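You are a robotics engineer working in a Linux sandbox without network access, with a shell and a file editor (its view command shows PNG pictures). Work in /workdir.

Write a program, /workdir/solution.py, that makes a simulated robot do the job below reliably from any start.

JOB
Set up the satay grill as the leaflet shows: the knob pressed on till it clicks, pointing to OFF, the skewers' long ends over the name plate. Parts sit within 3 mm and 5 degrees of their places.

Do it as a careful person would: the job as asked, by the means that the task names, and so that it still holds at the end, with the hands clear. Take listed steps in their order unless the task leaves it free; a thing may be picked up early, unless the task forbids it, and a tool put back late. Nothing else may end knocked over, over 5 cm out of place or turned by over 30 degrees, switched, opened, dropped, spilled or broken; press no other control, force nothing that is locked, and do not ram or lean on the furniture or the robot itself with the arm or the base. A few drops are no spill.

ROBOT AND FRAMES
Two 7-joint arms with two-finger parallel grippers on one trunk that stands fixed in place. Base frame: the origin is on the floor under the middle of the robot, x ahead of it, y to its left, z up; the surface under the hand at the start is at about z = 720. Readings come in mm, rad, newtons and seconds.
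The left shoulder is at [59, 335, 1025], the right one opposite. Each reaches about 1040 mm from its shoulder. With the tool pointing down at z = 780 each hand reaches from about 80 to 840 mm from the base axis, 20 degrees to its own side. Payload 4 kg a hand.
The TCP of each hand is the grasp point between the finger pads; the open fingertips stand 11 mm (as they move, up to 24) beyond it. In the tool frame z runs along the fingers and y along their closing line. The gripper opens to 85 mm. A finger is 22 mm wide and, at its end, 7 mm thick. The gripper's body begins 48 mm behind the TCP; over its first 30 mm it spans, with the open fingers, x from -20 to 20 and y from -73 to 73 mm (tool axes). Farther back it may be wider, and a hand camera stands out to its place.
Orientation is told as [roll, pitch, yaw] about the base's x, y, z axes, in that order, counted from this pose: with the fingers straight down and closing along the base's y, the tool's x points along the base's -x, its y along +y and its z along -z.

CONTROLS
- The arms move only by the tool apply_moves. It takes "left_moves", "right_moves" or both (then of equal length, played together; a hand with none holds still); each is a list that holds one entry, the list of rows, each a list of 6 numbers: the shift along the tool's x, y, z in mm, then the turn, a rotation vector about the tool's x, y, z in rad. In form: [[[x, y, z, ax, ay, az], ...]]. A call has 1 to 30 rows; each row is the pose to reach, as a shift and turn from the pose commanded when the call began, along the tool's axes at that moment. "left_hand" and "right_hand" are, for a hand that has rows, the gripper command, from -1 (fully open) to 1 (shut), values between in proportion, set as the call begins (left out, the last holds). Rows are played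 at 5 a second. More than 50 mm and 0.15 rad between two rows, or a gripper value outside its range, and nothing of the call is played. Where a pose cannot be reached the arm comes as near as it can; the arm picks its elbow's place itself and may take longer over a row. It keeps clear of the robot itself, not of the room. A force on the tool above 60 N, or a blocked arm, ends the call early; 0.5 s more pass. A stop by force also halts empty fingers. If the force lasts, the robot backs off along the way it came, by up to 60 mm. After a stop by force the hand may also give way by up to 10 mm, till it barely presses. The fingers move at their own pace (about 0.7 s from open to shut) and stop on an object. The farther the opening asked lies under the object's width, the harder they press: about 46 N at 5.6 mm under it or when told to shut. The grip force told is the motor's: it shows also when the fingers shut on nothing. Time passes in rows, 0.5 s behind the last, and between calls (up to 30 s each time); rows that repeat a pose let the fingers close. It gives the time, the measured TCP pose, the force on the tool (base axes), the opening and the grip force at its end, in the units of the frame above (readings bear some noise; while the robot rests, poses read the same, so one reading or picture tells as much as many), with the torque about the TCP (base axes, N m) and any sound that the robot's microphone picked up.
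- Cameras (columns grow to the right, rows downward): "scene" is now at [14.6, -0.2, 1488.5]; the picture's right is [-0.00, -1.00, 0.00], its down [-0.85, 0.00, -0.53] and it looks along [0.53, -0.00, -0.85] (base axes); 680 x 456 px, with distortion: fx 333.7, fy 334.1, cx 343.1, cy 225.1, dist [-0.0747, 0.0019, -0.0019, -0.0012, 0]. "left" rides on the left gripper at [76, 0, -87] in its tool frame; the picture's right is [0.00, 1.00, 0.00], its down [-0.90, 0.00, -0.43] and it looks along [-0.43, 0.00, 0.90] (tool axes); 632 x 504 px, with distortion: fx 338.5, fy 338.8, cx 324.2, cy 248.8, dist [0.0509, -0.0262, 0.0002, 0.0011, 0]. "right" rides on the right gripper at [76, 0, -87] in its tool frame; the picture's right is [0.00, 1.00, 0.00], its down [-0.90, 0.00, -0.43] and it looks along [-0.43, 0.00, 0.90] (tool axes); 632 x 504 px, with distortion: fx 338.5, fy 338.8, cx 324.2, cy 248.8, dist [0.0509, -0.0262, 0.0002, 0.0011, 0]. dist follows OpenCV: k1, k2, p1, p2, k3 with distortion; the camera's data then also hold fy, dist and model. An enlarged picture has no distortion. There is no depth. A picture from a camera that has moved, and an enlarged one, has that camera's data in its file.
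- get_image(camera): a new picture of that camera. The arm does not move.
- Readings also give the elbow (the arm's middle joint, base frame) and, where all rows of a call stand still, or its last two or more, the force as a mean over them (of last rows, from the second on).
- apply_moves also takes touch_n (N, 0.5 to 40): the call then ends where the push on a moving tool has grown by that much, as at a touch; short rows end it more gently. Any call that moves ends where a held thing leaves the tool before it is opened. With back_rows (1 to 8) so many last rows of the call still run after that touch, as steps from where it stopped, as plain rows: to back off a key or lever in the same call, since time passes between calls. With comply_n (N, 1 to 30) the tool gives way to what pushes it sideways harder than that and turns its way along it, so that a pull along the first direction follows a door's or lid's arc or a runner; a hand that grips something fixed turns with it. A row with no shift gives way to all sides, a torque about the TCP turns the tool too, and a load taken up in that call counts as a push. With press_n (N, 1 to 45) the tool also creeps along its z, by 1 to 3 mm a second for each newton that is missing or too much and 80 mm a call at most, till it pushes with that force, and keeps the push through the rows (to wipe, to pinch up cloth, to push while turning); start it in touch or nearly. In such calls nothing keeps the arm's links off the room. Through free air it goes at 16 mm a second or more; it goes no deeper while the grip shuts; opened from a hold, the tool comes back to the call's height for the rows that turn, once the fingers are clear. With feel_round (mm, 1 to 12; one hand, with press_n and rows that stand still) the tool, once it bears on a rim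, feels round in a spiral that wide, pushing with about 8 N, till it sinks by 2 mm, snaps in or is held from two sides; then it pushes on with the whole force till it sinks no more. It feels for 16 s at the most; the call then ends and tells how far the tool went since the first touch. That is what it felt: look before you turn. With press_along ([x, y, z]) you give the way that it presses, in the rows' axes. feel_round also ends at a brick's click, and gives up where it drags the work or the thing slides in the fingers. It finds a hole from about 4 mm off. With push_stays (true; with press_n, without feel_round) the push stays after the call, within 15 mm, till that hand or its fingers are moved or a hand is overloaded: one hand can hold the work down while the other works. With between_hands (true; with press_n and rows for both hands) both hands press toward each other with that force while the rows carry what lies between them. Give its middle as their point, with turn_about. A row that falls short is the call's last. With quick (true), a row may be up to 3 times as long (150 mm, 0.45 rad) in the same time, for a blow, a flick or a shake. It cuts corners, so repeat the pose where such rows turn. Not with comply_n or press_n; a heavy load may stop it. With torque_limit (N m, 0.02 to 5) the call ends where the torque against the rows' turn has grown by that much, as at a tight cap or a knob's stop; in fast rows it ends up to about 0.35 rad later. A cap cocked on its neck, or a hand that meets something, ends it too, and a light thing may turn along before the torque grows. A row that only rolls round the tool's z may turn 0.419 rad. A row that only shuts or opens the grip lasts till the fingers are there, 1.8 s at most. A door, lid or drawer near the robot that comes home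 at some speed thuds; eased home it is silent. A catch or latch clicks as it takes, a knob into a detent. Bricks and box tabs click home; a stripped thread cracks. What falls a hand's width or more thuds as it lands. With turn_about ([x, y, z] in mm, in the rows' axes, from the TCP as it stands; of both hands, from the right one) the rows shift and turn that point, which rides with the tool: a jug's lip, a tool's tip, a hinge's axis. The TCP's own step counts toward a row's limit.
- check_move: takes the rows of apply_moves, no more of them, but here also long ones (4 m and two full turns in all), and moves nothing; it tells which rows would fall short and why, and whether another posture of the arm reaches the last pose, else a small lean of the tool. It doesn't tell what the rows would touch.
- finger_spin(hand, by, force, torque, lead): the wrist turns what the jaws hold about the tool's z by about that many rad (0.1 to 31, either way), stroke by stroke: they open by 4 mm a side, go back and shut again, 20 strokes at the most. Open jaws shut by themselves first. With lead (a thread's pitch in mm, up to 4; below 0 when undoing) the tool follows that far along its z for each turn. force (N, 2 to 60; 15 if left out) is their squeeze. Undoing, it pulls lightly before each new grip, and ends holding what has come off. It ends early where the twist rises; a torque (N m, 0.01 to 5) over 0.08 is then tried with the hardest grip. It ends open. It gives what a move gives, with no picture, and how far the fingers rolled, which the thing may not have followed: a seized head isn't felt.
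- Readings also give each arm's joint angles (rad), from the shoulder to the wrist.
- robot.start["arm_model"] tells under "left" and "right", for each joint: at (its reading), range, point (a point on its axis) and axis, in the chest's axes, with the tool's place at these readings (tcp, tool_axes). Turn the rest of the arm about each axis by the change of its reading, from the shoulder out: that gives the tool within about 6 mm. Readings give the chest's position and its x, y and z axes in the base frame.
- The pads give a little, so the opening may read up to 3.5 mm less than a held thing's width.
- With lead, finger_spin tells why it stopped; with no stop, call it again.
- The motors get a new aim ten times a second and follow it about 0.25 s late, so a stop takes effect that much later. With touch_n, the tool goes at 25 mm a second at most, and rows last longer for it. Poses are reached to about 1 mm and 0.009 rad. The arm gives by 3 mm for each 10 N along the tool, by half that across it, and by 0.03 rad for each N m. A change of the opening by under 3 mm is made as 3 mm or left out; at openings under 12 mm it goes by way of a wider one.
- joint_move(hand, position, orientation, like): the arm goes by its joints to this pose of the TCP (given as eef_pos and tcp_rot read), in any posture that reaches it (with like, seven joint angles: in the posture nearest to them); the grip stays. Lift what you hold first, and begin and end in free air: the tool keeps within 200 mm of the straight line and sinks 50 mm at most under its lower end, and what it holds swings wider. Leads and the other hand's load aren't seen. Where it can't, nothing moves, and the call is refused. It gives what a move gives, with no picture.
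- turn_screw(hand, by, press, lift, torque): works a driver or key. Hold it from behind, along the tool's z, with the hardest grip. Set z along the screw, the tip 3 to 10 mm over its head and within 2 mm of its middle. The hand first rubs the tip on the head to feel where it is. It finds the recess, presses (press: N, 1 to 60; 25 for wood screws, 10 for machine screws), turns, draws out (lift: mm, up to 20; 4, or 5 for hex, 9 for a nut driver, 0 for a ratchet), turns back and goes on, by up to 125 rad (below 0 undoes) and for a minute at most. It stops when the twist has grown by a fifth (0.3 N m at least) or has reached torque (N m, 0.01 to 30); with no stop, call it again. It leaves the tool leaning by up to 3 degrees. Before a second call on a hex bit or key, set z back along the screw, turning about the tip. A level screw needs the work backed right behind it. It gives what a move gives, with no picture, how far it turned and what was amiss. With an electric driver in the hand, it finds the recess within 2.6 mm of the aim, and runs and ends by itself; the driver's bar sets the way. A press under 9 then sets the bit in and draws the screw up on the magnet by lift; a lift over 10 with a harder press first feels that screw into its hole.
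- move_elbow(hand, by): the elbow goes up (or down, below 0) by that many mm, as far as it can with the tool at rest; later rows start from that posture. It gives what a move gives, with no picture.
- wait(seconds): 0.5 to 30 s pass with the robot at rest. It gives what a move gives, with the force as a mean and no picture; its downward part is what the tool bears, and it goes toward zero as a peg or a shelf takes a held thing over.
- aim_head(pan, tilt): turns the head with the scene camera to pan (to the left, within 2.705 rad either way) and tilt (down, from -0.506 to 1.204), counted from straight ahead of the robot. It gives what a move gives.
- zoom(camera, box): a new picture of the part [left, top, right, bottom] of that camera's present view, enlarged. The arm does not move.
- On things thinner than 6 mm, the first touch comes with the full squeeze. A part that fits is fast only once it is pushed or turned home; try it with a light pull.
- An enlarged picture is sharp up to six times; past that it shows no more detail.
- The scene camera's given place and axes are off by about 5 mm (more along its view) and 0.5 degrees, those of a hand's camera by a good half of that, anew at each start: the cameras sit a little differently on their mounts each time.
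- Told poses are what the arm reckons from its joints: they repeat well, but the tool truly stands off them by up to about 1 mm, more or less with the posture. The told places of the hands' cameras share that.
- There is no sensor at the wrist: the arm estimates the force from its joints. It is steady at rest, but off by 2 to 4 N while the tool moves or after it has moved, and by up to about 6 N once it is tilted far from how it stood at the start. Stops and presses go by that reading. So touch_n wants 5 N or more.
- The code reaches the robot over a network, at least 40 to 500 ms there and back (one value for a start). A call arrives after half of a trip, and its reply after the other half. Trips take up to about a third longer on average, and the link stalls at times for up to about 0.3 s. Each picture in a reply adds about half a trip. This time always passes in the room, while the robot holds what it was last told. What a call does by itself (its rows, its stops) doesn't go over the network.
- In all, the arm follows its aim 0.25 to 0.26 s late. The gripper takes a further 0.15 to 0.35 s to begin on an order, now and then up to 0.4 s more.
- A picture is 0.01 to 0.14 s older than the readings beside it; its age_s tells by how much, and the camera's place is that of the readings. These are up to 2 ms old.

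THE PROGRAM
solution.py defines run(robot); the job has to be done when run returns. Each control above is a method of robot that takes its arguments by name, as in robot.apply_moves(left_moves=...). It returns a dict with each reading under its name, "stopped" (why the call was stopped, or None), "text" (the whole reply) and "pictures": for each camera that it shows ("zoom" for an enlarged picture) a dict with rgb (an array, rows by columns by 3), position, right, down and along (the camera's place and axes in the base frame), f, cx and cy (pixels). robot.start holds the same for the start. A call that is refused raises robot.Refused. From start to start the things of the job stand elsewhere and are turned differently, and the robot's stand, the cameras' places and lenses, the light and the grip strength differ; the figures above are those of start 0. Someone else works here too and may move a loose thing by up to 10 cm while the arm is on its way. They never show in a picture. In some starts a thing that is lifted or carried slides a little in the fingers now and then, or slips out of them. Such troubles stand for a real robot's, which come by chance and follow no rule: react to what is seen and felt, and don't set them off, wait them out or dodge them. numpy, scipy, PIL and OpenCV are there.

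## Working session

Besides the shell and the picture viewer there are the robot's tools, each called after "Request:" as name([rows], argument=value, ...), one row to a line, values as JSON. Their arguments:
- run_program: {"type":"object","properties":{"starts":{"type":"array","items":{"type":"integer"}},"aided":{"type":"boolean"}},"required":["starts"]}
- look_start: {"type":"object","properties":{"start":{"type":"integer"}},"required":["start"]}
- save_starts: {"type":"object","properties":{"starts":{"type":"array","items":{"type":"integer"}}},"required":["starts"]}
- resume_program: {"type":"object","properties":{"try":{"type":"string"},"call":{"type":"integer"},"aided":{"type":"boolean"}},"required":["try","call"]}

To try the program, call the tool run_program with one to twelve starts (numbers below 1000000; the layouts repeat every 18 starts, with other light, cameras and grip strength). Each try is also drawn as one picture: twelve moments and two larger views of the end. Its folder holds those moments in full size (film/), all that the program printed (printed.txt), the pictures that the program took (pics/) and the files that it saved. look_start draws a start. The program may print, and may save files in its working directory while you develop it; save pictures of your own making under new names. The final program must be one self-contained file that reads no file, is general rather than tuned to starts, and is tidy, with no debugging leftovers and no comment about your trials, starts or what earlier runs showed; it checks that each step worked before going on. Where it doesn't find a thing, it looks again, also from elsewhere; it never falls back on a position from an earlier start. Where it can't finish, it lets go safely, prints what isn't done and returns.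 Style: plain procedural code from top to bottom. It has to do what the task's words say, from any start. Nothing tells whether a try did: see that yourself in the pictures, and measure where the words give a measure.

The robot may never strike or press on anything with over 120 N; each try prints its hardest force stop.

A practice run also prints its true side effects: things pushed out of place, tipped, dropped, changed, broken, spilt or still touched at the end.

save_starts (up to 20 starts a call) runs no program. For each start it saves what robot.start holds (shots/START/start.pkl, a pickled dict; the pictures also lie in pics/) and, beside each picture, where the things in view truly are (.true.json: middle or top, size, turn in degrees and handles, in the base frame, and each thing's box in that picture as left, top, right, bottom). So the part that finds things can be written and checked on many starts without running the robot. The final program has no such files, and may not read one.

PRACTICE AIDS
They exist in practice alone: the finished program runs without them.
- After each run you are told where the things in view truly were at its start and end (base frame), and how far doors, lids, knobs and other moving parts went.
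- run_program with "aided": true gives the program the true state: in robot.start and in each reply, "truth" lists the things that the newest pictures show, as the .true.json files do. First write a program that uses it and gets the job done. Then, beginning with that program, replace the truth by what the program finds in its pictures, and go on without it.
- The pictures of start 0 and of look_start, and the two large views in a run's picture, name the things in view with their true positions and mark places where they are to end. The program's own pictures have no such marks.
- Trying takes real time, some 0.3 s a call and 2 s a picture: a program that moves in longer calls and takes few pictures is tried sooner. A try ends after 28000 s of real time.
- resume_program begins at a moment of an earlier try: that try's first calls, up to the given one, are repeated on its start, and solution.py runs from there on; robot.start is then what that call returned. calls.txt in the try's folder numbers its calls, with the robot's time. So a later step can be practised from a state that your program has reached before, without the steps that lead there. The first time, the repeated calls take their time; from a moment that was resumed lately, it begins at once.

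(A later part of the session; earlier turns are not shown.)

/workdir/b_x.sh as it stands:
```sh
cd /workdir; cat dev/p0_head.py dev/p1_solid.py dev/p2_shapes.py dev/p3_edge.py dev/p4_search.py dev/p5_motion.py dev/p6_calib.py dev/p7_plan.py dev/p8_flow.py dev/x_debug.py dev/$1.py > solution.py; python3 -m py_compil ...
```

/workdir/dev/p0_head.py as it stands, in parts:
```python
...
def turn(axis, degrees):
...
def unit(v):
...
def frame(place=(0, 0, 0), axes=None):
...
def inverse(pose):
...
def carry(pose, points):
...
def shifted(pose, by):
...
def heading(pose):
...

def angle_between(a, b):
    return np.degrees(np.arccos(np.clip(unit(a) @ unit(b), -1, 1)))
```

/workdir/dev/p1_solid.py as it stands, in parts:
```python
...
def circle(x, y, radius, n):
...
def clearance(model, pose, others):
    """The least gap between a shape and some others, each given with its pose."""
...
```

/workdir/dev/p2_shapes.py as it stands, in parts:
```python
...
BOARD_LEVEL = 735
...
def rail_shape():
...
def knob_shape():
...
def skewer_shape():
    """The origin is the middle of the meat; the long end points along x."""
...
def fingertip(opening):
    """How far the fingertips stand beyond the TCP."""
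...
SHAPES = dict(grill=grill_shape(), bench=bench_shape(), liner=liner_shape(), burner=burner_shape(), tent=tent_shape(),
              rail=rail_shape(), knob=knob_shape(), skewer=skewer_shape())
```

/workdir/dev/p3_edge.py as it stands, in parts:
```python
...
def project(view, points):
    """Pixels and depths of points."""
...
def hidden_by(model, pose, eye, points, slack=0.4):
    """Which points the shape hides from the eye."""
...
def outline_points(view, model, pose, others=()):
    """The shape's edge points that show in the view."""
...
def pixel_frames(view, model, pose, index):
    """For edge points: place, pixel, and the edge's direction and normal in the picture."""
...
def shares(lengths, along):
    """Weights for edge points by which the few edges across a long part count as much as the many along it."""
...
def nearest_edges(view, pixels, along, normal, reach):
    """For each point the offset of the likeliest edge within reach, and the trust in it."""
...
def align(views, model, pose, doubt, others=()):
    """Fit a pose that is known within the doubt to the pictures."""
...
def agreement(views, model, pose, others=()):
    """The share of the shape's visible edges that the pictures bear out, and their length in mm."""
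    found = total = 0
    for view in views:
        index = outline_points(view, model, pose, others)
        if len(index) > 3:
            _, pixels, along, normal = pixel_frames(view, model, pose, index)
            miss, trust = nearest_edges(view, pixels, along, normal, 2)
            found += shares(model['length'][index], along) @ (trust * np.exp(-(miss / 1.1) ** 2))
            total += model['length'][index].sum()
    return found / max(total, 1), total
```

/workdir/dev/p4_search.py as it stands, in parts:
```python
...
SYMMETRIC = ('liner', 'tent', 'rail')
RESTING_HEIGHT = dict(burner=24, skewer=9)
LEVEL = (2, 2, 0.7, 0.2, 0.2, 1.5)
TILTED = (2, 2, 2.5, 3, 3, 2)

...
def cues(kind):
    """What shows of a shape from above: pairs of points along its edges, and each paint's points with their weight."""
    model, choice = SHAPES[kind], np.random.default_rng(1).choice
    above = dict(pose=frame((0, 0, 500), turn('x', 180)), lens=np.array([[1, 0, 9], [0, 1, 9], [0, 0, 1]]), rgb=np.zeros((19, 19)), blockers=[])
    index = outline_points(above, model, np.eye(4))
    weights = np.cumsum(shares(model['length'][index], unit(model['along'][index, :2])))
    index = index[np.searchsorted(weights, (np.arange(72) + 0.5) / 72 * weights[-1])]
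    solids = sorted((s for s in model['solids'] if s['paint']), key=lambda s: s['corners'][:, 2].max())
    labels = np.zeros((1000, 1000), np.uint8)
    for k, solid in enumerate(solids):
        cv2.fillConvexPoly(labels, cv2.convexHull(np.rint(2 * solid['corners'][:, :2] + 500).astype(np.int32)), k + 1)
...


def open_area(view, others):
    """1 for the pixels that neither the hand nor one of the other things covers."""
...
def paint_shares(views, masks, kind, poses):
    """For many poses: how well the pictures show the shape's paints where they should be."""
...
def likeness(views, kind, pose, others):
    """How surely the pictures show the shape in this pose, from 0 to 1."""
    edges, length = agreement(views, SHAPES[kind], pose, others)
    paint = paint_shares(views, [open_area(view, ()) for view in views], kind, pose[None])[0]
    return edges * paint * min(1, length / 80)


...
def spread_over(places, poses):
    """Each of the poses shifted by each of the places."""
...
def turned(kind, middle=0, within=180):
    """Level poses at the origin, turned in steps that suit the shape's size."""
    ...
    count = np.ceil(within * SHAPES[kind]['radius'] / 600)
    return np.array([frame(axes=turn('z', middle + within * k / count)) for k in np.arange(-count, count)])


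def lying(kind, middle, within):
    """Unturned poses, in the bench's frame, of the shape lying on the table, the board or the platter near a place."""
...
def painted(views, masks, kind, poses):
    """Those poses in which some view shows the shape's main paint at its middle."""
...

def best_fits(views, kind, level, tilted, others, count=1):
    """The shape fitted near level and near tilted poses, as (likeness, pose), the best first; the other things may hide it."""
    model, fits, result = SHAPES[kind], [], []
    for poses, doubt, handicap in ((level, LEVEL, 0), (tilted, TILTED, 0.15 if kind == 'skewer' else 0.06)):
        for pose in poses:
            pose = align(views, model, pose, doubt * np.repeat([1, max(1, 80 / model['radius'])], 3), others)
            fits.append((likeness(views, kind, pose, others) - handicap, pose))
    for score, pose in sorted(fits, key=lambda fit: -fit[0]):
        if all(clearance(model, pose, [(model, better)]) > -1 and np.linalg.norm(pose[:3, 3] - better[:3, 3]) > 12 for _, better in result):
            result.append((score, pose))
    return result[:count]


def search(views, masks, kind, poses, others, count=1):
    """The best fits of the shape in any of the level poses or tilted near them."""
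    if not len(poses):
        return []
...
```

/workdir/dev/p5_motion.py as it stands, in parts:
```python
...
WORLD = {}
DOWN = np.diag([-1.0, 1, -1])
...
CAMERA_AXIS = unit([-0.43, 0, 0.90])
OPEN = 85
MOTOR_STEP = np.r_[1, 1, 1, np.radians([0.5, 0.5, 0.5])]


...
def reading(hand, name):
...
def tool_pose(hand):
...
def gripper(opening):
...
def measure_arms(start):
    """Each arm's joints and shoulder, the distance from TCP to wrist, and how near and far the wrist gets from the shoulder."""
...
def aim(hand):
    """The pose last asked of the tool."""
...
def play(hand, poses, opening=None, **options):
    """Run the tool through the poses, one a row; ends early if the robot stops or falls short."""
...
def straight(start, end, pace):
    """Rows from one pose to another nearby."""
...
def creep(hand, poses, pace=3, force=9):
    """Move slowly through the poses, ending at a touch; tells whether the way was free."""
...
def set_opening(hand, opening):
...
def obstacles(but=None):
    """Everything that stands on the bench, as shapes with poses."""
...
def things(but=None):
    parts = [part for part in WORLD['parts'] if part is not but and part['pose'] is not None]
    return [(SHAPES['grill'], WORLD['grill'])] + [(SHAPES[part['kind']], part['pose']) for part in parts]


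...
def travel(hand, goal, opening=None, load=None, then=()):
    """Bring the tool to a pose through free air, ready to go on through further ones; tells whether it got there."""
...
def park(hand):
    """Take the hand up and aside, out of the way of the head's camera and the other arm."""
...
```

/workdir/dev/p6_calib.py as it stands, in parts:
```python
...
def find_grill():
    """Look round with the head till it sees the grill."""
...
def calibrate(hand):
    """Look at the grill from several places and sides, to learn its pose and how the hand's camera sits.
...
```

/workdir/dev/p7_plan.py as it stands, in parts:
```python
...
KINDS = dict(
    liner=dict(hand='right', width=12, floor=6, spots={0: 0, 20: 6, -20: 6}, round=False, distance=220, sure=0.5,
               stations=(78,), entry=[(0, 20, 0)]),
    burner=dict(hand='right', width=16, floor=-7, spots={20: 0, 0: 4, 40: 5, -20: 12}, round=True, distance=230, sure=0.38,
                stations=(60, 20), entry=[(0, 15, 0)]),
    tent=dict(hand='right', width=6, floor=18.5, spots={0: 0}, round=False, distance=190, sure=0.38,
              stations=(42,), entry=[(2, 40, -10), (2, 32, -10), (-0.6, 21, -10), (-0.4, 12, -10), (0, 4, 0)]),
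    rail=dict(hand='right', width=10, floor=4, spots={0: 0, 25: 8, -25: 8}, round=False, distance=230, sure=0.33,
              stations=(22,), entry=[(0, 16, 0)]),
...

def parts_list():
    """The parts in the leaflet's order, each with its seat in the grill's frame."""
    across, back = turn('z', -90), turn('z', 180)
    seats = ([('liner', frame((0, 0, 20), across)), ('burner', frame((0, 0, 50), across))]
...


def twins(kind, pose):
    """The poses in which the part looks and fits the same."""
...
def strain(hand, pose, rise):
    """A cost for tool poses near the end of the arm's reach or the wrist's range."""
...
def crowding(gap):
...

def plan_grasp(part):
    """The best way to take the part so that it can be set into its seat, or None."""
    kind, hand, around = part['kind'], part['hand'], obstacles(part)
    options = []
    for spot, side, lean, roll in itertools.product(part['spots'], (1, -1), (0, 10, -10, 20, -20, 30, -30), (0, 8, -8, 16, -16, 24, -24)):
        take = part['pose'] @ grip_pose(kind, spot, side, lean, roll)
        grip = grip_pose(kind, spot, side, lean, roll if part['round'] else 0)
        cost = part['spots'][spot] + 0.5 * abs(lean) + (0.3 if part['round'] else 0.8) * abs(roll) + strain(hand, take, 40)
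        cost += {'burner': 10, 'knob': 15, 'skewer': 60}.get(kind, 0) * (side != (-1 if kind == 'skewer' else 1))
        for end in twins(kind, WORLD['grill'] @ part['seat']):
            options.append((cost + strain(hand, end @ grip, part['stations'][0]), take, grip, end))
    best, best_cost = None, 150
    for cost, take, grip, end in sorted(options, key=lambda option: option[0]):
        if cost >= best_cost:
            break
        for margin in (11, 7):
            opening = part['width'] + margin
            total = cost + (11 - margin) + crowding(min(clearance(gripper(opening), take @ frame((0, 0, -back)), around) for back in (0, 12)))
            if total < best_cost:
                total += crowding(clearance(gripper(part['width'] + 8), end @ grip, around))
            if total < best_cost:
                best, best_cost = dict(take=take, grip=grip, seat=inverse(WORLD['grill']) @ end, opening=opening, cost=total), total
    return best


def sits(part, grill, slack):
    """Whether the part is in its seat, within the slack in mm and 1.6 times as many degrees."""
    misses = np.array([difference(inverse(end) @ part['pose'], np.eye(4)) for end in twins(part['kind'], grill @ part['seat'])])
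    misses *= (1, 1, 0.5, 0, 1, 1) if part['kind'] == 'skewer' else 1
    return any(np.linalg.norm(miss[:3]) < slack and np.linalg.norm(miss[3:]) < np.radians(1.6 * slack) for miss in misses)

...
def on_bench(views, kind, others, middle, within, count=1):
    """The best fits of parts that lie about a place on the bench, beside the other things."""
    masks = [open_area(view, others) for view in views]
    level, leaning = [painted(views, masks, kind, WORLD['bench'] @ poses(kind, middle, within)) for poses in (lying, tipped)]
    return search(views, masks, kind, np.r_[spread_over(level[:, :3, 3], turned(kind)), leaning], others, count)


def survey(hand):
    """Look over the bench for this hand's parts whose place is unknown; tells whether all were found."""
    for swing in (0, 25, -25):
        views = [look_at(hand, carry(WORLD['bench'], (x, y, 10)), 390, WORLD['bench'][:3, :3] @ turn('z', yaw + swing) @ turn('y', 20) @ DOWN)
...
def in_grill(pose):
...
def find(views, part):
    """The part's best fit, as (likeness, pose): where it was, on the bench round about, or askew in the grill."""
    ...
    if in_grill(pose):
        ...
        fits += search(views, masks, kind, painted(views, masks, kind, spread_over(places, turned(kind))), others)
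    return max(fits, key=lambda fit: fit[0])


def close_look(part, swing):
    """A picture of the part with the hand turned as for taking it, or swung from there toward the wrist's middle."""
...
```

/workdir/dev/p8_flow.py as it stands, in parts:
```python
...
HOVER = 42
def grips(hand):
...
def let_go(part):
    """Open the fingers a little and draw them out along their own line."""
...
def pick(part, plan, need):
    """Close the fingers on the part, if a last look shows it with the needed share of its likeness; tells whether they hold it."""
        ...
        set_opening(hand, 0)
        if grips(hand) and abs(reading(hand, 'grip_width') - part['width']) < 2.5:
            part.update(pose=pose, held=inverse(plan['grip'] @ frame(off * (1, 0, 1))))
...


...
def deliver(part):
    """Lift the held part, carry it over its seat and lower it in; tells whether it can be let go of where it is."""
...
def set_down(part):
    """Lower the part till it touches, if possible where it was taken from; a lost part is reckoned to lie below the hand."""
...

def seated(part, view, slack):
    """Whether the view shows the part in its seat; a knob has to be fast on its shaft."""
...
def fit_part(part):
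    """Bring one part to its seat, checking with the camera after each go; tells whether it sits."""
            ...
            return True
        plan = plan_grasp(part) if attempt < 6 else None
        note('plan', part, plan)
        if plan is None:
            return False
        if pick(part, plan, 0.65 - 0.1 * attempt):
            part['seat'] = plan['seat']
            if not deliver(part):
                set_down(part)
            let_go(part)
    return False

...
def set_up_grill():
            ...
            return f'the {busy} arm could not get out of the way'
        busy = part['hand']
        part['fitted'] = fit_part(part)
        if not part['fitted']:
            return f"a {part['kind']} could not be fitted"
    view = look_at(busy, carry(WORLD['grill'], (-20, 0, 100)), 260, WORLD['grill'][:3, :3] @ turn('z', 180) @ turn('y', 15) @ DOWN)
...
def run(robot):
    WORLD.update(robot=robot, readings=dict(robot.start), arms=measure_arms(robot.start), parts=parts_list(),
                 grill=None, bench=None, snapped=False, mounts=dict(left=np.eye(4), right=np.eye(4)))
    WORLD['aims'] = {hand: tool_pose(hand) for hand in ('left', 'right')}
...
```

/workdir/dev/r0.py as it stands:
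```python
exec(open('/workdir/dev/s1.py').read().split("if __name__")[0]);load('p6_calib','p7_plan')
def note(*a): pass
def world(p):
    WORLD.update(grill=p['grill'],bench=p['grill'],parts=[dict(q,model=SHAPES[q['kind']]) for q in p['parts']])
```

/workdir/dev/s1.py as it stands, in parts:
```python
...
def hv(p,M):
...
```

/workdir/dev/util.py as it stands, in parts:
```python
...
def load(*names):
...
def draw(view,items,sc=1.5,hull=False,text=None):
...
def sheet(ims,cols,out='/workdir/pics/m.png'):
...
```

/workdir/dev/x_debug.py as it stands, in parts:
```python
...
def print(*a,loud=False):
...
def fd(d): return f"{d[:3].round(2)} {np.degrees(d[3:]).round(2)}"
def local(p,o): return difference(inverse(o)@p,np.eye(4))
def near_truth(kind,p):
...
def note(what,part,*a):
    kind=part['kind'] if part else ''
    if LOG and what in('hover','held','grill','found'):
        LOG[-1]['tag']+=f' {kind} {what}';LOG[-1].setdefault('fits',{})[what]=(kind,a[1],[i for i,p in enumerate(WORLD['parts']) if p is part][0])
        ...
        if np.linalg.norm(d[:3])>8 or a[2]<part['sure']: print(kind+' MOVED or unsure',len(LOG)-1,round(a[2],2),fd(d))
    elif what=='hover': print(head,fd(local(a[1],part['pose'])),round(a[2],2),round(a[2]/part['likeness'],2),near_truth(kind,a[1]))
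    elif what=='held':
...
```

```bash
cd /workdir; python3 - <<'E'
def sub(p,*pairs):
    p='dev/'+p+'.py';s=open(p).read()
    for a,b in zip(pairs[::2],pairs[1::2]):
        assert s.count(a)==1,(p,a,s.count(a));s=s.replace(a,b)
    open(p,'w').write(s)
open('dev/sub.py','w').write('''def sub(p,*pairs):
    p='/workdir/dev/'+p+'.py';s=open(p).read()
    for a,b in zip(pairs[::2],pairs[1::2]):
        assert s.count(a)==1,(p,a,s.count(a));s=s.replace(a,b)
    open(p,'w').write(s)
''')
sub('p0_head','''def angle_between(''','''def roll_of(pose):
    return np.degrees(np.arctan2(pose[2, 1], pose[2, 2]))


def angle_between(''')
sub('p4_search','''RESTING_HEIGHT = dict(burner=24, skewer=9)
''','''RESTING_HEIGHT = dict(burner=24, skewer=9)
FALLEN = dict(burner=[frame((0, 0, -14))], rail=[frame((0, 0, 6.3), turn('x', roll)) for roll in (101, -101)])
''',
'''    """How surely the pictures show the shape in this pose, from 0 to 1."""
    edges, length = agreement(views, SHAPES[kind], pose, others)
    paint = paint_shares(views, [open_area(view, ()) for view in views], kind, pose[None])[0]
    return edges * paint * min(1, length / 80)
''','''    """How surely the pictures show the shape in this pose, from 0 to 1; less if the other things hide much of it."""
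    model = SHAPES[kind]
    edges, length = agreement(views, model, pose, others)
    whole = sum(model['length'][outline_points(view, model, pose)].sum() for view in views)
    paint = paint_shares(views, [open_area(view, ()) for view in views], kind, pose[None])[0]
    return edges * paint * min(1, length / max(80, 0.65 * whole))
''',
'''def best_fits(views''','''def apart(kind, fits, count):
    """The best of the fits (likeness, pose), leaving out those that take up the room of a better one."""
    model, result = SHAPES[kind], []
    for score, pose in sorted(fits, key=lambda fit: -fit[0]):
        if all(clearance(model, pose, [(model, better)]) > -1 and np.linalg.norm(pose[:3, 3] - better[:3, 3]) > 12 for _, better in result):
            result.append((score, pose))
    return result[:count]


def best_fits(views''',
'''    model, fits, result = SHAPES[kind], [], []
''','''    model, fits = SHAPES[kind], []
''',
''' - handicap, pose))
    for score, pose in sorted(fits, key=lambda fit: -fit[0]):
        if all(clearance(model, pose, [(model, better)]) > -1 and np.linalg.norm(pose[:3, 3] - better[:3, 3]) > 12 for _, better in result):
            result.append((score, pose))
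    return result[:count]
''',''' - handicap, pose))
    return apart(kind, fits, count)


def best_roll(views, model, pose, others):
    """A round shape looks much the same in any roll: the one in which the pictures bear out most of its holes and edges."""
    poses = [pose] + [align(views, model, pose @ frame(axes=turn('x', roll)), (1, 1, 1, 8, 0.5, 0.5), others) for roll in range(30, 360, 30)]
    evidence = [(share - 0.3) * length for share, length in (agreement(views, model, pose, others) for pose in poses)]
    return poses[np.argmax(evidence)]
''')
sub('p5_motion','''    parts = [part for part in WORLD['parts'] if part is not but and part['pose'] is not None]
    return [(SHAPES['grill'], WORLD['grill'])] + [(SHAPES[part['kind']], part['pose']) for part in parts]
''','''    """The grill, the parts, and a hand that waits in the way of the other."""
    parts = [(part['model'], part['pose']) for part in WORLD['parts'] if part is not but and part['pose'] is not None]
    hands = [(gripper(reading(hand, 'grip_width')), tool_pose(hand)) for hand in WORLD['waiting']]
    return [(SHAPES['grill'], WORLD['grill'])] + parts + hands
''',
'''OPEN = 85
''','''OPEN = 85
OTHER = dict(left='right', right='left')
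''')
sub('p7_plan','''spots={0: 0, 25: 8, -25: 8}''','''spots={0: 0, 25: 8, -25: 8, 70: 30, -70: 30}''',
'''

def parts_list():''','''
# How a long part that has fallen over is taken by an end: the places along x, the height of the grip's middle,
# how far the fingertips go past that, and the widths when it stands and when it lies on its side.
ENDS = dict(rail=dict(spots=(-129.5, 129.5), middle=3.85, depth=2.5, widths=(12.9, 7.7)),
            burner=dict(spots=(-55, 85), middle=0, depth=5, widths=(16, 16)))
PASSING_PLACE = (470, 0, BOARD_LEVEL + 190)


def parts_list():''',
'''    """The best way to take the part so that it can be set into its seat, or None."""
    kind, hand, around = part['kind'], part['hand'], obstacles(part)
    options = []
''','''    """The best way to take the part so that it can be set into its seat, or None."""
    kind, hand, around = part['kind'], part['hand'], obstacles(part)
    if kind in ENDS and abs(roll_of(part['pose'])) > 45 and not WORLD['waiting']:
        return None
    options = []
''',
'''        for end in twins(kind, WORLD['grill'] @ part['seat']):
            options.append((cost + strain(hand, end @ grip, part['stations'][0]), take, grip, end))
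    best, best_cost = None, 150
    for cost, take, grip, end in sorted(options, key=lambda option: option[0]):
        if cost >= best_cost:
            break
        for margin in (11, 7):
            opening = part['width'] + margin
            total = cost + (11 - margin) + crowding(min(clearance(gripper(opening), take @ frame((0, 0, -back)), around) for back in (0, 12)))
            if total < best_cost:
                total += crowding(clearance(gripper(part['width'] + 8), end @ grip, around))
            if total < best_cost:
                best, best_cost = dict(take=take, grip=grip, seat=inverse(WORLD['grill']) @ end, opening=opening, cost=total), total
    return best
''','''        for end in twins(kind, WORLD['grill'] @ part['seat']):
            options.append((cost + strain(hand, end @ grip, part['stations'][0]), take, grip, end))
    return clearest(options, part['width'], obstacles(part))


def plan_passing(part):
    """The best way to take the part by an end and hold it out, half righted, toward the other hand, or None."""
    about, hand, fallen = ENDS[part['kind']], part['hand'], roll_of(part['pose'])
    roll = fallen if part['round'] else 90 * np.round(fallen / 90)
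    width, options = about['widths'][int(roll / 90) % 2], []
    for spot, lean, slant in itertools.product(about['spots'], (0, 15, -15, 30, -30), (0, 11, -11)):
        tips = frame((0, 0, 7 * abs(np.sin(np.radians(lean))) - about['depth']), turn('y', lean) @ turn('z', 90 - 90 * np.sign(spot)) @ DOWN)
        take, grip = [frame((spot, 0, about['middle']), turn('x', by - roll)) @ tips @ frame((0, 0, -fingertip(width)))
                      for by in (slant, slant * part['round'])]
        for yaw in (0, 180):
            end = frame(PASSING_PLACE, turn('z', yaw) @ turn('x', roll / 2))
            away = (end @ grip)[1, 2] * (1 if hand == 'left' else -1) > 0.25
            cost = 0.3 * abs(lean) + 0.4 * abs(slant) + strain(hand, part['pose'] @ take, 40) + strain(hand, end @ grip, 0) + 200 * away
            options.append((cost, part['pose'] @ take, grip, end))
    return clearest(options, width, obstacles(part))
''',
'''    kind, hand, around = part['kind'], part['hand'], obstacles(part)
    if kind in ENDS''','''    kind, hand = part['kind'], part['hand']
    if kind in ENDS''',
'''def plan_grasp(part):''','''def clearest(options, width, around):
    """Of the options (cost, tool's pose to take, grip, part's pose at the end) the cheapest that leaves the hand room, or None."""
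    best, best_cost = None, 150
    for cost, take, grip, end in sorted(options, key=lambda option: option[0]):
        if cost >= best_cost:
            break
        for margin in (11, 7):
            opening = width + margin
            total = cost + (11 - margin) + crowding(min(clearance(gripper(opening), take @ frame((0, 0, -back)), around) for back in (0, 12)))
            if total < best_cost:
                total += crowding(clearance(gripper(width + 8), end @ grip, around))
            if total < best_cost:
                best, best_cost = dict(take=take, grip=grip, end=end, width=width, opening=opening, cost=total), total
    return best


def plan_grasp(part):''',
'''    """The best fits of parts that lie about a place on the bench, beside the other things."""''',
'''    """The best fits of parts that stand about a place on the bench, beside the other things, or else lie there fallen."""''',
'''    return search(views, masks, kind, np.r_[spread_over(level[:, :3, 3], turned(kind)), leaning], others, count)
''','''    level = spread_over(level[:, :3, 3], turned(kind))
    fits = search(views, masks, kind, np.r_[level, leaning], others, count)
    if sum(likely > KINDS[kind]['sure'] for likely, _ in fits) < count:
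        for fall in FALLEN.get(kind, ()):
            fits += search(views, masks, kind, level @ fall, others, count)
    return apart(kind, fits, count)
''',
'''    return max(fits, key=lambda fit: fit[0])
''','''    likely, pose = max(fits, key=lambda fit: fit[0])
    if kind == 'burner':
        pose = best_roll(views, part['model'], pose, others)
        likely = likeness(views, kind, pose, others)
    return likely, pose
''')
sub('p8_flow','''abs(reading(hand, 'grip_width') - part['width']) < 2.5''','''abs(reading(hand, 'grip_width') - plan['width']) < 2.5''',
'''def seated(part''','''def take_over(part):
    """Let the other hand look at the part that is held out and take it as its seat needs; tells whether it has it."""
    giver, taker = part['hand'], OTHER[part['hand']]
    WORLD['waiting'] = [giver]
    part['pose'] = tool_pose(giver) @ part['held']
    passed = dict(part, hand=taker)
    part['pose'] = None
    view = close_look(passed, 0)
    passed['likeness'], passed['pose'] = best_fits([view], part['kind'], [], [passed['pose']], things())[0]
    note('offered', passed, view, passed['pose'], passed['likeness'], tool_pose(giver) @ part['held'])
    plan = plan_grasp(passed) if passed['likeness'] > 0.5 * part['sure'] else None
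    note('plan', part, plan)
    taken = plan is not None and pick(passed, plan, 0.5)
    if taken:
        let_go(part)
        part.update(passed, seat=inverse(WORLD['grill']) @ plan['end'])
    WORLD['waiting'] = [part['hand']]
    part['pose'] = passed['pose']
    park(OTHER[part['hand']])
    WORLD['waiting'] = []
    return taken


def pass_over(part, plan):
    """Carry a part that is held by an end clear of the grill and pass it to the other hand; tells whether that has it."""
    hand, lay = part['hand'], part['pose']
    raised = shifted(aim(hand), (0, 0, HOVER))
    away = WORLD['grill'][:3, 0] * np.copysign(25, carry(inverse(WORLD['grill']), lay[:3, 3])[0])
    offered = creep(hand, [raised, shifted(raised, away)], 5, 12) and travel(hand, plan['end'] @ plan['grip'], load=part)
    taken = offered and grips(hand) and take_over(part)
    part['pose'] = WORLD['grill'] @ part['seat'] if taken else lay
    return taken


def seated(part''',
'''        plan = plan_grasp(part) if attempt < 6 else None
        note('plan', part, plan)
        if plan is None:
            return False
        if pick(part, plan, 0.65 - 0.1 * attempt):
            part['seat'] = plan['seat']
            if not deliver(part):
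                set_down(part)
            let_go(part)
''','''        direct = plan_grasp(part)
        plan = plan_passing(part) if direct is None and part['kind'] in ENDS else direct
        note('plan', part, plan)
        if plan is None or attempt == 6:
            return False
        if pick(part, plan, 0.65 - 0.1 * attempt):
            if direct:
                part['seat'] = inverse(WORLD['grill']) @ plan['end']
            if not ((direct or pass_over(part, plan)) and deliver(part)):
                set_down(part)
            let_go(part)
''',
'''        busy = part['hand']
        part['fitted'] = fit_part(part)
''','''        part['fitted'] = fit_part(part)
        busy = part['hand']
''',
'''snapped=False, mounts''','''snapped=False, waiting=[], mounts''')
sub('x_debug','''    elif what=='hover': print''','''    elif what=='offered': print(head,round(a[2],2),fd(local(a[1],a[3])),near_truth(kind,a[1]),loud=True)
    elif what=='hover': print''',"in('hover','held','grill','found')","in('hover','held','grill','found','offered')")
sub('r0',"WORLD.update(grill","WORLD.update(waiting=[],grill")
E
export OMP_NUM_THREADS=1 OPENBLAS_NUM_THREADS=1; cat > dev/r2.py <<'E'
exec(open("/workdir/dev/r0.py").read())
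cases=[('014_start46',(19,20),6),('014_start47',(19,20),5),('014_start48',(13,14,29,30),5),('014_start49',(19,20),6),('014_start51',(15,16,19,20),None),('013_start45',(53,54,55,57,58,59,60),5)]
for r,ids,k in cases[int(sys.argv[1])::2]:
    L=pickle.load(open(f'/workdir/runs/{r}/log.pkl','rb'));WORLD['arms']=measure_arms(pickle.load(open('/workdir/shots/0/start.pkl','rb')))
    for i in ids:
        p=L[i];world(p);part=WORLD['parts'][p.get('part',k)];v=hv(p,p['mounts']);t=time.time()
        if '013' in r: part['pose']=L[52]['parts'][5]['pose']
        f,P=find([v],part);part['pose']=P;t=time.time()-t;pl=plan_passing(part) if abs(roll_of(P))>45 else None
        print(r[-7:],i,f"| {f:.2f} {carry(inverse(WORLD['grill']),carry(P,(0,0,13))).round()} {heading(P):.0f} {roll_of(P):.0f}",round(t,1),pl and (round(pl['cost']),pl['opening'],pl['take'][:3,3].round(),pl['take'][:3,2].round(2),(pl['end']@pl['grip'])[:3,3].round(),(pl['end']@pl['grip'])[:3,2].round(2)))
E
python3 dev/r2.py 0 > /tmp/a & python3 dev/r2.py 1 > /tmp/b; wait; cat /tmp/a /tmp/b | sed 's/array//g'
```

```text
start46 19 | 0.38 [-219.   17.   10.] -94 44 2.3 None
start46 20 | 0.29 [-230.  139.    6.] 93 -42 6.9 None
start48 13 | 0.69 [-166.   22.    5.] 89 -101 4.3 (9, 18.7, ([ 474., -113.,  764.]), ([-0.,  0., -1.]), ([340., -13., 943.]), ([ 0.  ,  0.71, -0.71]))
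start48 14 | 0.68 [-166.   22.    5.] 89 -101 4.1 (8, 18.7, ([ 470., -113.,  764.]), ([ 0.19, -0.  , -0.98]), ([340., -13., 943.]), ([ 0.  ,  0.71, -0.71]))
start48 29 | 0.62 [-183.   34.   29.] -90 -69 6.6 (16, 27, ([439.,  71., 779.]), ([ 0.  ,  0.5 , -0.87]), ([427., -11., 941.]), ([-0.5 ,  0.49, -0.71]))
start48 30 | 0.51 [-184.   34.   29.] -90 -65 5.9 (17, 27, ([438.,  72., 779.]), ([ 0.  ,  0.5 , -0.87]), ([427., -11., 942.]), ([-0.5 ,  0.47, -0.73]))
start51 15 | 0.44 [-152.   24.   13.] -90 -0 1.4 None
start51 16 | 0.52 [-152.   25.   13.] -90 -0 1.7 None
start51 19 | 0.51 [-110.   24.   13.] -90 -0 1.6 None
start51 20 | 0.46 [-110.   24.   13.] -90 0 1.5 None
start47 19 | 0.37 [-222.  -15.    6.] -94 45 1.7 None
start47 20 | 0.31 [-230.   59.    6.] 92 -42 7.2 None
start49 19 | 0.45 [-241.   52.  -11.] 93 -120 4.4 (6, 18.7, ([449., -81., 756.]), ([ 0.5 , -0.02, -0.87]), ([340., -13., 943.]), ([ 0.  ,  0.71, -0.71]))
start49 20 | 0.38 [-224.  137.   12.] 89 -47 1.5 None
start45 53 | 0.44 [61. -1. 99.] -90 -0 1.7 None
start45 54 | 0.42 [60. -1. 99.] -90 -0 1.4 None
start45 55 | 0.15 [-11.  -3.  98.] -90 0 2.4 None
start45 57 | 0.18 [201. -79.  -6.] -83 -96 4.7 None
start45 58 | 0.32 [ 60. -39.  99.] -90 0 6.3 None
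start45 59 | 0.00 [61. -0. 99.] -90 -0 1.3 None
start45 60 | 0.22 [ -4. -47.  98.] -90 -0 6.4 None
```

```bash
cd /workdir; python3 - <<'E'
exec(open('dev/sub.py').read())
sub('p4_search','''    """How surely the pictures show the shape in this pose, from 0 to 1; less if the other things hide much of it."""
    model = SHAPES[kind]
    edges, length = agreement(views, model, pose, others)
    whole = sum(model['length'][outline_points(view, model, pose)].sum() for view in views)
    paint = paint_shares(views, [open_area(view, ()) for view in views], kind, pose[None])[0]
    return edges * paint * min(1, length / max(80, 0.65 * whole))
''','''    """How surely the pictures show the shape in this pose, from 0 to 1; paint that the other things hide doesn't count."""
    points = carry(pose, np.concatenate([points for points, _ in cues(kind)[1].values()]))
    masks = [open_area(view, ()) for view in views]
    for (view, mask), (model, where) in itertools.product(zip(views, masks), others):
        for x, y in project(view, points[hidden_by(model, where, view['pose'][:3, 3], points, 4)])[0]:
            cv2.circle(mask, (round(x), round(y)), 2, 0, -1)
    edges, length = agreement(views, SHAPES[kind], pose, others)
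    return edges * paint_shares(views, masks, kind, pose[None])[0] * min(1, length / 80)
''')
E
export OMP_NUM_THREADS=1 OPENBLAS_NUM_THREADS=1; sed -i "s/(53,54,55,57,58,59,60),5/(53,54,55,57,58,59,60),6/; s/\['parts'\]\[5\]/['parts'][6]/" dev/r2.py
python3 dev/r2.py 0 > /tmp/a & python3 dev/r2.py 1 > /tmp/b; wait; cat /tmp/a /tmp/b | sed 's/array//g'
```

```text
start46 19 | 0.37 [-219.   17.   10.] -94 44 1.4 None
start46 20 | 0.29 [-230.  139.    6.] 93 -42 4.4 None
start48 13 | 0.69 [-166.   22.    5.] 89 -101 3.3 (9, 18.7, ([ 474., -113.,  764.]), ([-0.,  0., -1.]), ([340., -13., 943.]), ([ 0.  ,  0.71, -0.71]))
start48 14 | 0.68 [-166.   22.    5.] 89 -101 3.4 (8, 18.7, ([ 470., -113.,  764.]), ([ 0.19, -0.  , -0.98]), ([340., -13., 943.]), ([ 0.  ,  0.71, -0.71]))
start48 29 | 0.62 [-183.   34.   29.] -90 -69 5.1 (16, 27, ([439.,  71., 779.]), ([ 0.  ,  0.5 , -0.87]), ([427., -11., 941.]), ([-0.5 ,  0.49, -0.71]))
start48 30 | 0.51 [-184.   34.   29.] -90 -65 5.6 (17, 27, ([438.,  72., 779.]), ([ 0.  ,  0.5 , -0.87]), ([427., -11., 942.]), ([-0.5 ,  0.47, -0.73]))
start51 15 | 0.44 [-152.   24.   13.] -90 -0 1.3 None
start51 16 | 0.52 [-152.   25.   13.] -90 -0 1.3 None
start51 19 | 0.49 [-110.   24.   13.] -90 -0 1.2 None
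start51 20 | 0.46 [-110.   24.   13.] -90 0 1.2 None
start47 19 | 0.34 [-222.  -15.    6.] -94 45 1.6 None
start47 20 | 0.31 [-230.   59.    6.] 92 -42 4.5 None
start49 19 | 0.37 [-241.   52.  -11.] 93 -120 3.1 (6, 18.7, ([449., -81., 756.]), ([ 0.5 , -0.02, -0.87]), ([340., -13., 943.]), ([ 0.  ,  0.71, -0.71]))
start49 20 | 0.38 [-224.  137.   12.] 89 -47 1.2 None
start45 53 | 0.56 [-132.   24.    6.] 90 -101 3.5 (12, 14.7, ([ 408., -161.,  764.]), ([ 0.19,  0.  , -0.98]), ([340., -13., 943.]), ([ 0.  ,  0.71, -0.71]))
start45 54 | 0.49 [-133.   23.    3.] 88 -101 3.4 (26, 18.7, ([410.,  82., 770.]), ([ 0.18,  0.56, -0.81]), ([587., -13., 944.]), ([ 0.5 ,  0.61, -0.61]))
start45 55 | 0.53 [-132.   23.    5.] 90 -101 4.0 (22, 14.7, ([ 408., -156.,  764.]), ([ 0.18, -0.25, -0.95]), ([347., -14., 944.]), ([-0.26,  0.68, -0.68]))
start45 57 | 0.14 [-246.  -96.    6.] -93 13 3.1 None
start45 58 | 0.54 [-132.   23.    5.] 90 -101 3.5 (24, 14.7, ([ 408., -155.,  764.]), ([ 0.18, -0.25, -0.95]), ([347., -14., 944.]), ([-0.26,  0.68, -0.68]))
start45 59 | 0.29 [-131.   28.    3.] -90 101 4.1 (30, 18.7, ([409.,  89., 765.]), ([ 0.17,  0.52, -0.84]), ([587., -13., 944.]), ([ 0.5 ,  0.61, -0.61]))
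start45 60 | 0.15 [-245. -101.  -10.] 90 -101 3.8 (13, 18.7, ([ 294., -272.,  753.]), ([ 0.16, -0.53, -0.83]), ([353., -13., 944.]), ([-0.5 ,  0.61, -0.61]))
```

```bash
cd /workdir; export OMP_NUM_THREADS=1 OPENBLAS_NUM_THREADS=1; cat > dev/r5.py <<'E'
exec(open("/workdir/dev/r0.py").read())
ims=[]
for r,i in(('014_start46',19),('014_start49',20),('014_start49',19)):
    L=pickle.load(open(f'/workdir/runs/{r}/log.pkl','rb'));p=L[i];world(p);part=WORLD['parts'][p['part']];v=hv(p,p['mounts'])
    f,P=find([v],part);print(f,agreement([v],part['model'],P,things(part)),np.round(inverse(WORLD['grill'])@WORLD['parts'][1]['pose'])[:3,3]);ims.append(draw(v,[(part['model'],P),(SHAPES['burner'],WORLD['parts'][1]['pose'])],1.0))
sheet(ims,3)
E
python3 dev/r5.py
```

```text
0.3656913447556675 (np.float64(0.47072162835859765), np.float64(898.2797031492345)) [-196.   35.   24.]
0.3698701052062607 (np.float64(0.4630577265178051), np.float64(1122.457699377118)) [-196.   35.   24.]
0.3542620269568913 (np.float64(0.46502803831323297), np.float64(939.716349132869)) [-196.   35.   24.]
```

View /workdir/pics/m.png

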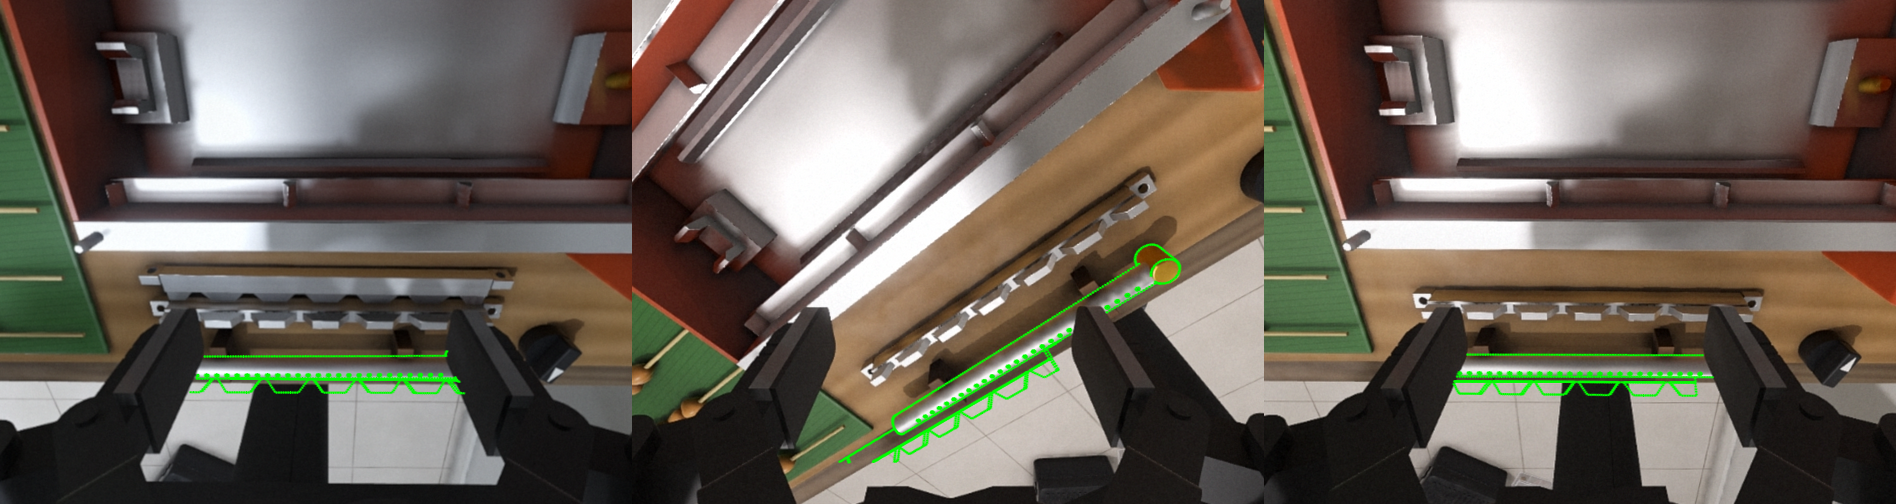

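```bash
cd /workdir; export OMP_NUM_THREADS=1 OPENBLAS_NUM_THREADS=1; cat > dev/r6.py <<'E'
exec(open("/workdir/dev/r0.py").read())
def groups(view,model,pose,others):
    index=outline_points(view,model,pose,others);_,pixels,along,normal=pixel_frames(view,model,pose,index)
    miss,trust=nearest_edges(view,pixels,along,normal,2);m=trust*np.exp(-(miss/1.1)**2);l=model['length'][index]
    w=model['along'][index,0]**2
    return shares(l,along)@m/l.sum(),(l*w)@m/((l*w).sum()+1),(l*(1-w))@m/((l*(1-w)).sum()+1)
R={}
for d in sorted(glob.glob('/workdir/runs/013_start*')):
    L=pickle.load(open(d+'/log.pkl','rb'))
    for i,p in enumerate(L):
        if 'found' in p.get('fits',{}) and not('45' in d and i>52):
            kind,P,k=p['fits']['found'];world(p);part=WORLD['parts'][k];v=hv(p,p['mounts'])
            R.setdefault((kind,bool(in_grill(P))),[]).append(groups(v,SHAPES[kind],P,things(part)))
for k,v in R.items(): print(k,np.min(v,0).round(2),np.median(v,0).round(2))
for r,i in(('014_start46',19),('014_start49',20),('014_start49',19),('014_start47',19),('014_start48',13),('014_start48',14),('013_start45',53),('013_start45',57)):
    L=pickle.load(open(f'/workdir/runs/{r}/log.pkl','rb'));p=L[i];world(p);part=WORLD['parts'][p.get('part',6)];v=hv(p,p['mounts'])
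    if '013' in r: part['pose']=L[52]['parts'][6]['pose']
    f,P=find([v],part);print(r,i,round(f,2),np.round(groups(v,part['model'],P,things(part)),2))
E
python3 dev/r6.py
```

```text
('liner', False) [0.88 0.88 0.77] [0.9  0.92 0.8 ]
('liner', True) [0.76 0.79 0.72] [0.83 0.83 0.8 ]
('burner', False) [0.71 0.69 0.74] [0.78 0.73 0.8 ]
('burner', True) [0.62 0.6  0.65] [0.71 0.68 0.74]
('tent', False) [0.63 0.48 0.73] [0.68 0.57 0.78]
('tent', True) [0.54 0.51 0.54] [0.58 0.55 0.62]
('rail', False) [0.28 0.35 0.16] [0.57 0.69 0.48]
('rail', True) [0.44 0.46 0.45] [0.51 0.56 0.51]
('knob', False) [0.72 0.68 0.66] [0.78 0.8  0.75]
('knob', True) [0.47 0.51 0.46] [0.54 0.56 0.54]
('skewer', False) [0.7  0.72 0.37] [0.91 0.92 0.69]
('skewer', True) [0.61 0.58 0.54] [0.76 0.74 0.76]
014_start46 19 0.37 [0.47 0.68 0.1 ]
014_start49 20 0.37 [0.46 0.71 0.28]
014_start49 19 0.35 [0.47 0.68 0.15]
014_start47 19 0.34 [0.48 0.7  0.09]
014_start48 13 0.68 [0.78 0.84 0.68]
014_start48 14 0.69 [0.79 0.83 0.75]
013_start45 53 0.57 [0.69 0.68 0.7 ]
013_start45 57 0.22 [0.37 0.56 0.17]
```

```bash
cd /workdir; python3 - <<'E'
exec(open('dev/sub.py').read())
sub('p3_edge','''    """The share of the shape's visible edges that the pictures bear out, and their length in mm."""
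    found = total = 0
''','''    """The share of the shape's visible edges that the pictures bear out, and their length in mm.
    Any straight line passes for an edge along the shape, so those across it have to be borne out as well."""
    found, total = np.zeros(2), np.zeros(2)
''','''            found += shares(model['length'][index], along) @ (trust * np.exp(-(miss / 1.1) ** 2))
            total += model['length'][index].sum()
    return found / max(total, 1), total
''','''            weights = np.array([shares(model['length'][index], along), model['length'][index] * (1 - model['along'][index, 0] ** 2)])
            found += weights @ (trust * np.exp(-(miss / 1.1) ** 2))
            total += weights.sum(1)
    share = found[0] / max(total[0], 1)
    return min(share, 1.2 * (found[1] + 20 * share) / (total[1] + 20)), total[0]
''')
E
export OMP_NUM_THREADS=1 OPENBLAS_NUM_THREADS=1
python3 dev/r2.py 0 > /tmp/a & python3 dev/r2.py 1 > /tmp/b; wait; cat /tmp/a /tmp/b | sed 's/array//g' | cut -c1-70
cat > dev/x_drop2.py <<'E'

def set_up_grill():
    park('right');park('left');find_grill();calibrate('left');park('left');calibrate('right');survey('right')
    rng=np.random.default_rng(int(abs(WORLD['robot'].start['left_eef_pos'][0])*10))
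    global deliver
    plain=deliver;todo={}
    def deliver(part):
        hand=part['hand']
        if id(part) not in todo: return plain(part)
        h,roll=todo.pop(id(part));creep(hand,[shifted(aim(hand),(0,0,42))],5,12)
        up=shifted(aim(hand),(0,0,h-42));P=up@part['held'];goal=P@frame(axes=turn('x',roll-roll_of(P)))@inverse(part['held'])
        play(hand,straight(aim(hand),goal,15)+[goal]*2)
        set_opening(hand,part['width']+10);set_opening(hand,0);print('DROPPED',part['kind'],round(h),round(roll),loud=True)
        return False
    for i in (1,5,6):
        part=WORLD['parts'][i]
        todo[id(part)]=(rng.uniform(70,110),rng.choice([-1,1])*rng.uniform(15,25)) if i>1 else (rng.uniform(45,90),rng.choice([-1,1])*rng.uniform(30,45))
        part['fitted']=fit_part(part);print('FITTED',part['kind'],part['fitted'],part['hand'],loud=True)
        if part['hand']=='left': park('left')
    return 'test'
E
sh b_x.sh x_drop2
```

```text
start46 19 | 0.19 [-238.   28.  -13.] -89 122 4.6 (42, 14.7, ([ 394., 
start46 20 | 0.15 [-53.  78.  98.] -83 -0 4.5 None
start48 13 | 0.69 [-166.   22.    5.] 89 -101 3.4 (9, 18.7, ([ 473., -
start48 14 | 0.68 [-166.   22.    5.] 89 -101 3.4 (8, 18.7, ([ 474., -
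start48 29 | 0.63 [-183.   34.   29.] -90 -69 5.0 (16, 27, ([439.,  71
start48 30 | 0.52 [-184.   34.   29.] -90 -65 4.9 (17, 27, ([438.,  72
start51 15 | 0.44 [-152.   24.   13.] -90 -0 1.2 None
start51 16 | 0.52 [-152.   25.   13.] -90 -0 1.2 None
start51 19 | 0.49 [-110.   24.   13.] -90 -0 1.1 None
start51 20 | 0.46 [-110.   24.   13.] -90 0 3.2 None
start47 19 | 0.34 [-241.    5.  -11.] -92 119 3.5 (44, 18.7, ([343., 1
start47 20 | 0.24 [-228.   92.    7.] 87 -47 4.4 None
start49 19 | 0.24 [-241.   49.  -12.] 92 -120 4.7 (8, 18.7, ([444., -8
start49 20 | 0.21 [-230.  143.    6.] 93 -42 4.4 None
start45 53 | 0.56 [-132.   24.    6.] 90 -101 3.3 (19, 14.7, ([ 407., 
start45 54 | 0.46 [-133.   25.    4.] -89 101 3.3 (3, 18.7, ([ 409., -
start45 55 | 0.54 [-132.   23.    5.] 90 -101 3.3 (29, 18.7, ([408.,  
start45 57 | 0.12 [-254. -107.   -9.] 88 -101 3.1 (10, 18.7, ([ 281., 
start45 58 | 0.54 [-132.   23.    5.] 90 -101 3.2 (25, 14.7, ([ 408., 
start45 59 | 0.28 [-131.   28.    3.] -90 101 4.0 (30, 18.7, ([409.,  
start45 60 | 0.13 [-32. -49.  98.] -76 0 3.9 None
```

```bash
cd /workdir; export OMP_NUM_THREADS=1 OPENBLAS_NUM_THREADS=1; cat > dev/r7.py <<'E'
exec(open("/workdir/dev/r0.py").read())
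cues0=cues
def rolled_cues(kind,fall):
    model=SHAPES[kind]
    above = dict(pose=frame((0, 0, 500), turn('x', 180)), lens=np.array([[1, 0, 9], [0, 1, 9], [0, 0, 1]]), rgb=np.zeros((19, 19)), blockers=[])
    index = outline_points(above, model, fall)
    weights = np.cumsum(shares(model['length'][index], unit((model['along'][index]@fall[:3,:3].T)[:, :2])))
    index = index[np.searchsorted(weights, (np.arange(72) + 0.5) / 72 * weights[-1])]
    return (model['points'][index], model['points'][index] + 0.5 * model['along'][index]), cues0(kind)[1]
for r,i,T in(('014_start46',19,(-122,24,-101)),('014_start46',20,(-122,24,-101)),('014_start46',31,(-122,24,-101)),('014_start48',13,(-153,22,-101)),('013_start45',54,(-119,23,-101)),('013_start45',59,(-119,23,-101)),('013_start45',57,(-119,23,-101))):
    L=pickle.load(open(f'/workdir/runs/{r}/log.pkl','rb'));p=L[i];world(p);part=WORLD['parts'][5 if '48' in r else 6];v=hv(p,p['mounts']);o=things(part)
    P=WORLD['grill']@frame((T[0],T[1],6.3),turn('z',90)@turn('x',T[2]));f,P=best_fits([v],'rail',[P],[P],o)[0];masks=[open_area(v,o)]
    s=f'{r} {i} true {f:.2f}'
    level=painted([v],masks,'rail',WORLD['bench']@lying('rail',(-120,25,0),130));level=spread_over(level[:,:3,3],turned('rail'))
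    for own in(0,1):
        res=[]
        for fall in FALLEN['rail']:
            C=rolled_cues('rail',fall);cues=(lambda k:C) if own else cues0
            res+=search([v],masks,'rail',level@fall,o)
        if res: g,Q=max(res,key=lambda t:t[0]);s+=f' | {g:.2f} off {np.linalg.norm(Q[:3,3]-P[:3,3]):.0f}'
    cues=cues0;print(s)
E
python3 dev/r7.py
```

```text
014_start46 19 true 0.62 | 0.21 off 108 | 0.62 off 0
014_start46 20 true 0.56 | 0.10 off 127 | 0.55 off 0
014_start46 31 true 0.57 | 0.17 off 48 | 0.57 off 1
014_start48 13 true 0.67 | 0.69 off 0 | 0.70 off 0
013_start45 54 true 0.58 | 0.47 off 4 | 0.58 off 1
013_start45 59 true 0.28 | 0.29 off 4 | 0.29 off 1
013_start45 57 true 0.12 | 0.15 off 193 | 0.09 off 174
```

```bash
cd /workdir; python3 - <<'E'
exec(open('dev/sub.py').read())
sub('p2_shapes','''rail=rail_shape(), knob=knob_shape(), skewer=skewer_shape())''','''rail=rail_shape(), knob=knob_shape(), skewer=skewer_shape())
SHAPES.update(fallen_burner=SHAPES['burner'], fallen_rail=SHAPES['rail'])''')
sub('p4_search','''RESTING_HEIGHT = dict(burner=24, skewer=9)
FALLEN = dict(burner=[frame((0, 0, -14))], rail=[frame((0, 0, 6.3), turn('x', roll)) for roll in (101, -101)])
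''','''RESTING_HEIGHT = dict(burner=24, skewer=9, fallen_burner=9.5, fallen_rail=6.3)
RESTING_ROLL = dict(fallen_burner=90, fallen_rail=101)
''',
'''    model, choice = SHAPES[kind], np.random.default_rng(1).choice
''','''    model, choice, rest = SHAPES[kind], np.random.default_rng(1).choice, frame(axes=turn('x', RESTING_ROLL.get(kind, 0)))
''',
'''    index = outline_points(above, model, np.eye(4))
    weights = np.cumsum(shares(model['length'][index], unit(model['along'][index, :2])))
''','''    index = outline_points(above, model, rest)
    weights = np.cumsum(shares(model['length'][index], unit(carry(rest, model['along'][index])[:, :2])))
''',
'''    return np.array([frame(axes=turn('z', middle + within * k / count)) for k in np.arange(-count, count)])
''','''    rest = turn('x', RESTING_ROLL.get(kind, 0))
    return np.array([frame(axes=turn('z', middle + within * k / count) @ rest) for k in np.arange(-count, count)])
''')
sub('p7_plan','''    masks = [open_area(view, others) for view in views]
    level, leaning = [painted(views, masks, kind, WORLD['bench'] @ poses(kind, middle, within)) for poses in (lying, tipped)]
    level = spread_over(level[:, :3, 3], turned(kind))
    fits = search(views, masks, kind, np.r_[level, leaning], others, count)
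    if sum(likely > KINDS[kind]['sure'] for likely, _ in fits) < count:
        for fall in FALLEN.get(kind, ()):
            fits += search(views, masks, kind, level @ fall, others, count)
''','''    masks, fits = [open_area(view, others) for view in views], []
    for guise in (kind, 'fallen_' + kind):
        if guise in SHAPES and sum(likely > KINDS[kind]['sure'] for likely, _ in fits) < count:
            level, leaning = [painted(views, masks, guise, WORLD['bench'] @ poses(guise, middle, within)) for poses in (lying, tipped)]
            fits += search(views, masks, guise, np.r_[spread_over(level[:, :3, 3], turned(guise)), leaning], others, count)
''')
E
export OMP_NUM_THREADS=1 OPENBLAS_NUM_THREADS=1
python3 dev/r2.py 0 > /tmp/a & python3 dev/r2.py 1 > /tmp/b; wait; cat /tmp/a /tmp/b | sed 's/array//g' | cut -c1-60; sh b_x.sh x_drop2
```

```text
start46 19 | 0.51 [-137.   24.    5.] -91 101 2.4 (52, 14.7,
start46 20 | 0.51 [-136.   25.    6.] -91 97 2.4 (23, 14.7, 
start48 13 | 0.64 [-166.   22.    5.] -91 101 2.8 (8, 18.7, 
start48 14 | 0.60 [-166.   22.    5.] -91 101 2.6 (8, 18.7, 
start48 29 | 0.30 [-189.   26.   15.] -90 -75 7.6 (7, 27, ([
start48 30 | 0.46 [-185.   30.   15.] -92 -101 5.6 (11, 27, 
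start51 15 | 0.44 [-152.   24.   13.] -90 -0 1.6 None
start51 16 | 0.52 [-152.   25.   13.] -90 -0 1.7 None
start51 19 | 0.49 [-110.   24.   13.] -90 -0 1.7 None
start51 20 | 0.46 [-110.   24.   13.] -90 0 1.7 None
start47 19 | 0.26 [-233.   16.   -9.] -89 126 4.2 (8, 18.7, 
start47 20 | 0.33 [-237.  127.    1.] -96 119 2.3 (22, 14.7,
start49 19 | 0.27 [-237.   -5.   -6.] -90 134 3.8 (9, 18.7, 
start49 20 | 0.32 [-231.  151.    4.] 91 -47 3.8 None
start45 53 | 0.50 [-132.   24.    5.] -90 101 2.4 (5, 18.7, 
start45 54 | 0.52 [-132.   24.    5.] -90 101 2.6 (8, 18.7, 
start45 55 | 0.48 [-132.   23.    6.] -90 101 2.7 (5, 18.7, 
start45 57 | 0.07 [-255. -116.    7.] 107 -8 2.4 None
start45 58 | 0.45 [-132.   24.    6.] -90 101 2.7 (3, 18.7, 
start45 59 | 0.29 [-131.   26.    5.] -90 101 3.8 (29, 18.7,
start45 60 | 0.16 [-34. -58.  98.] 38 0 3.1 None
```

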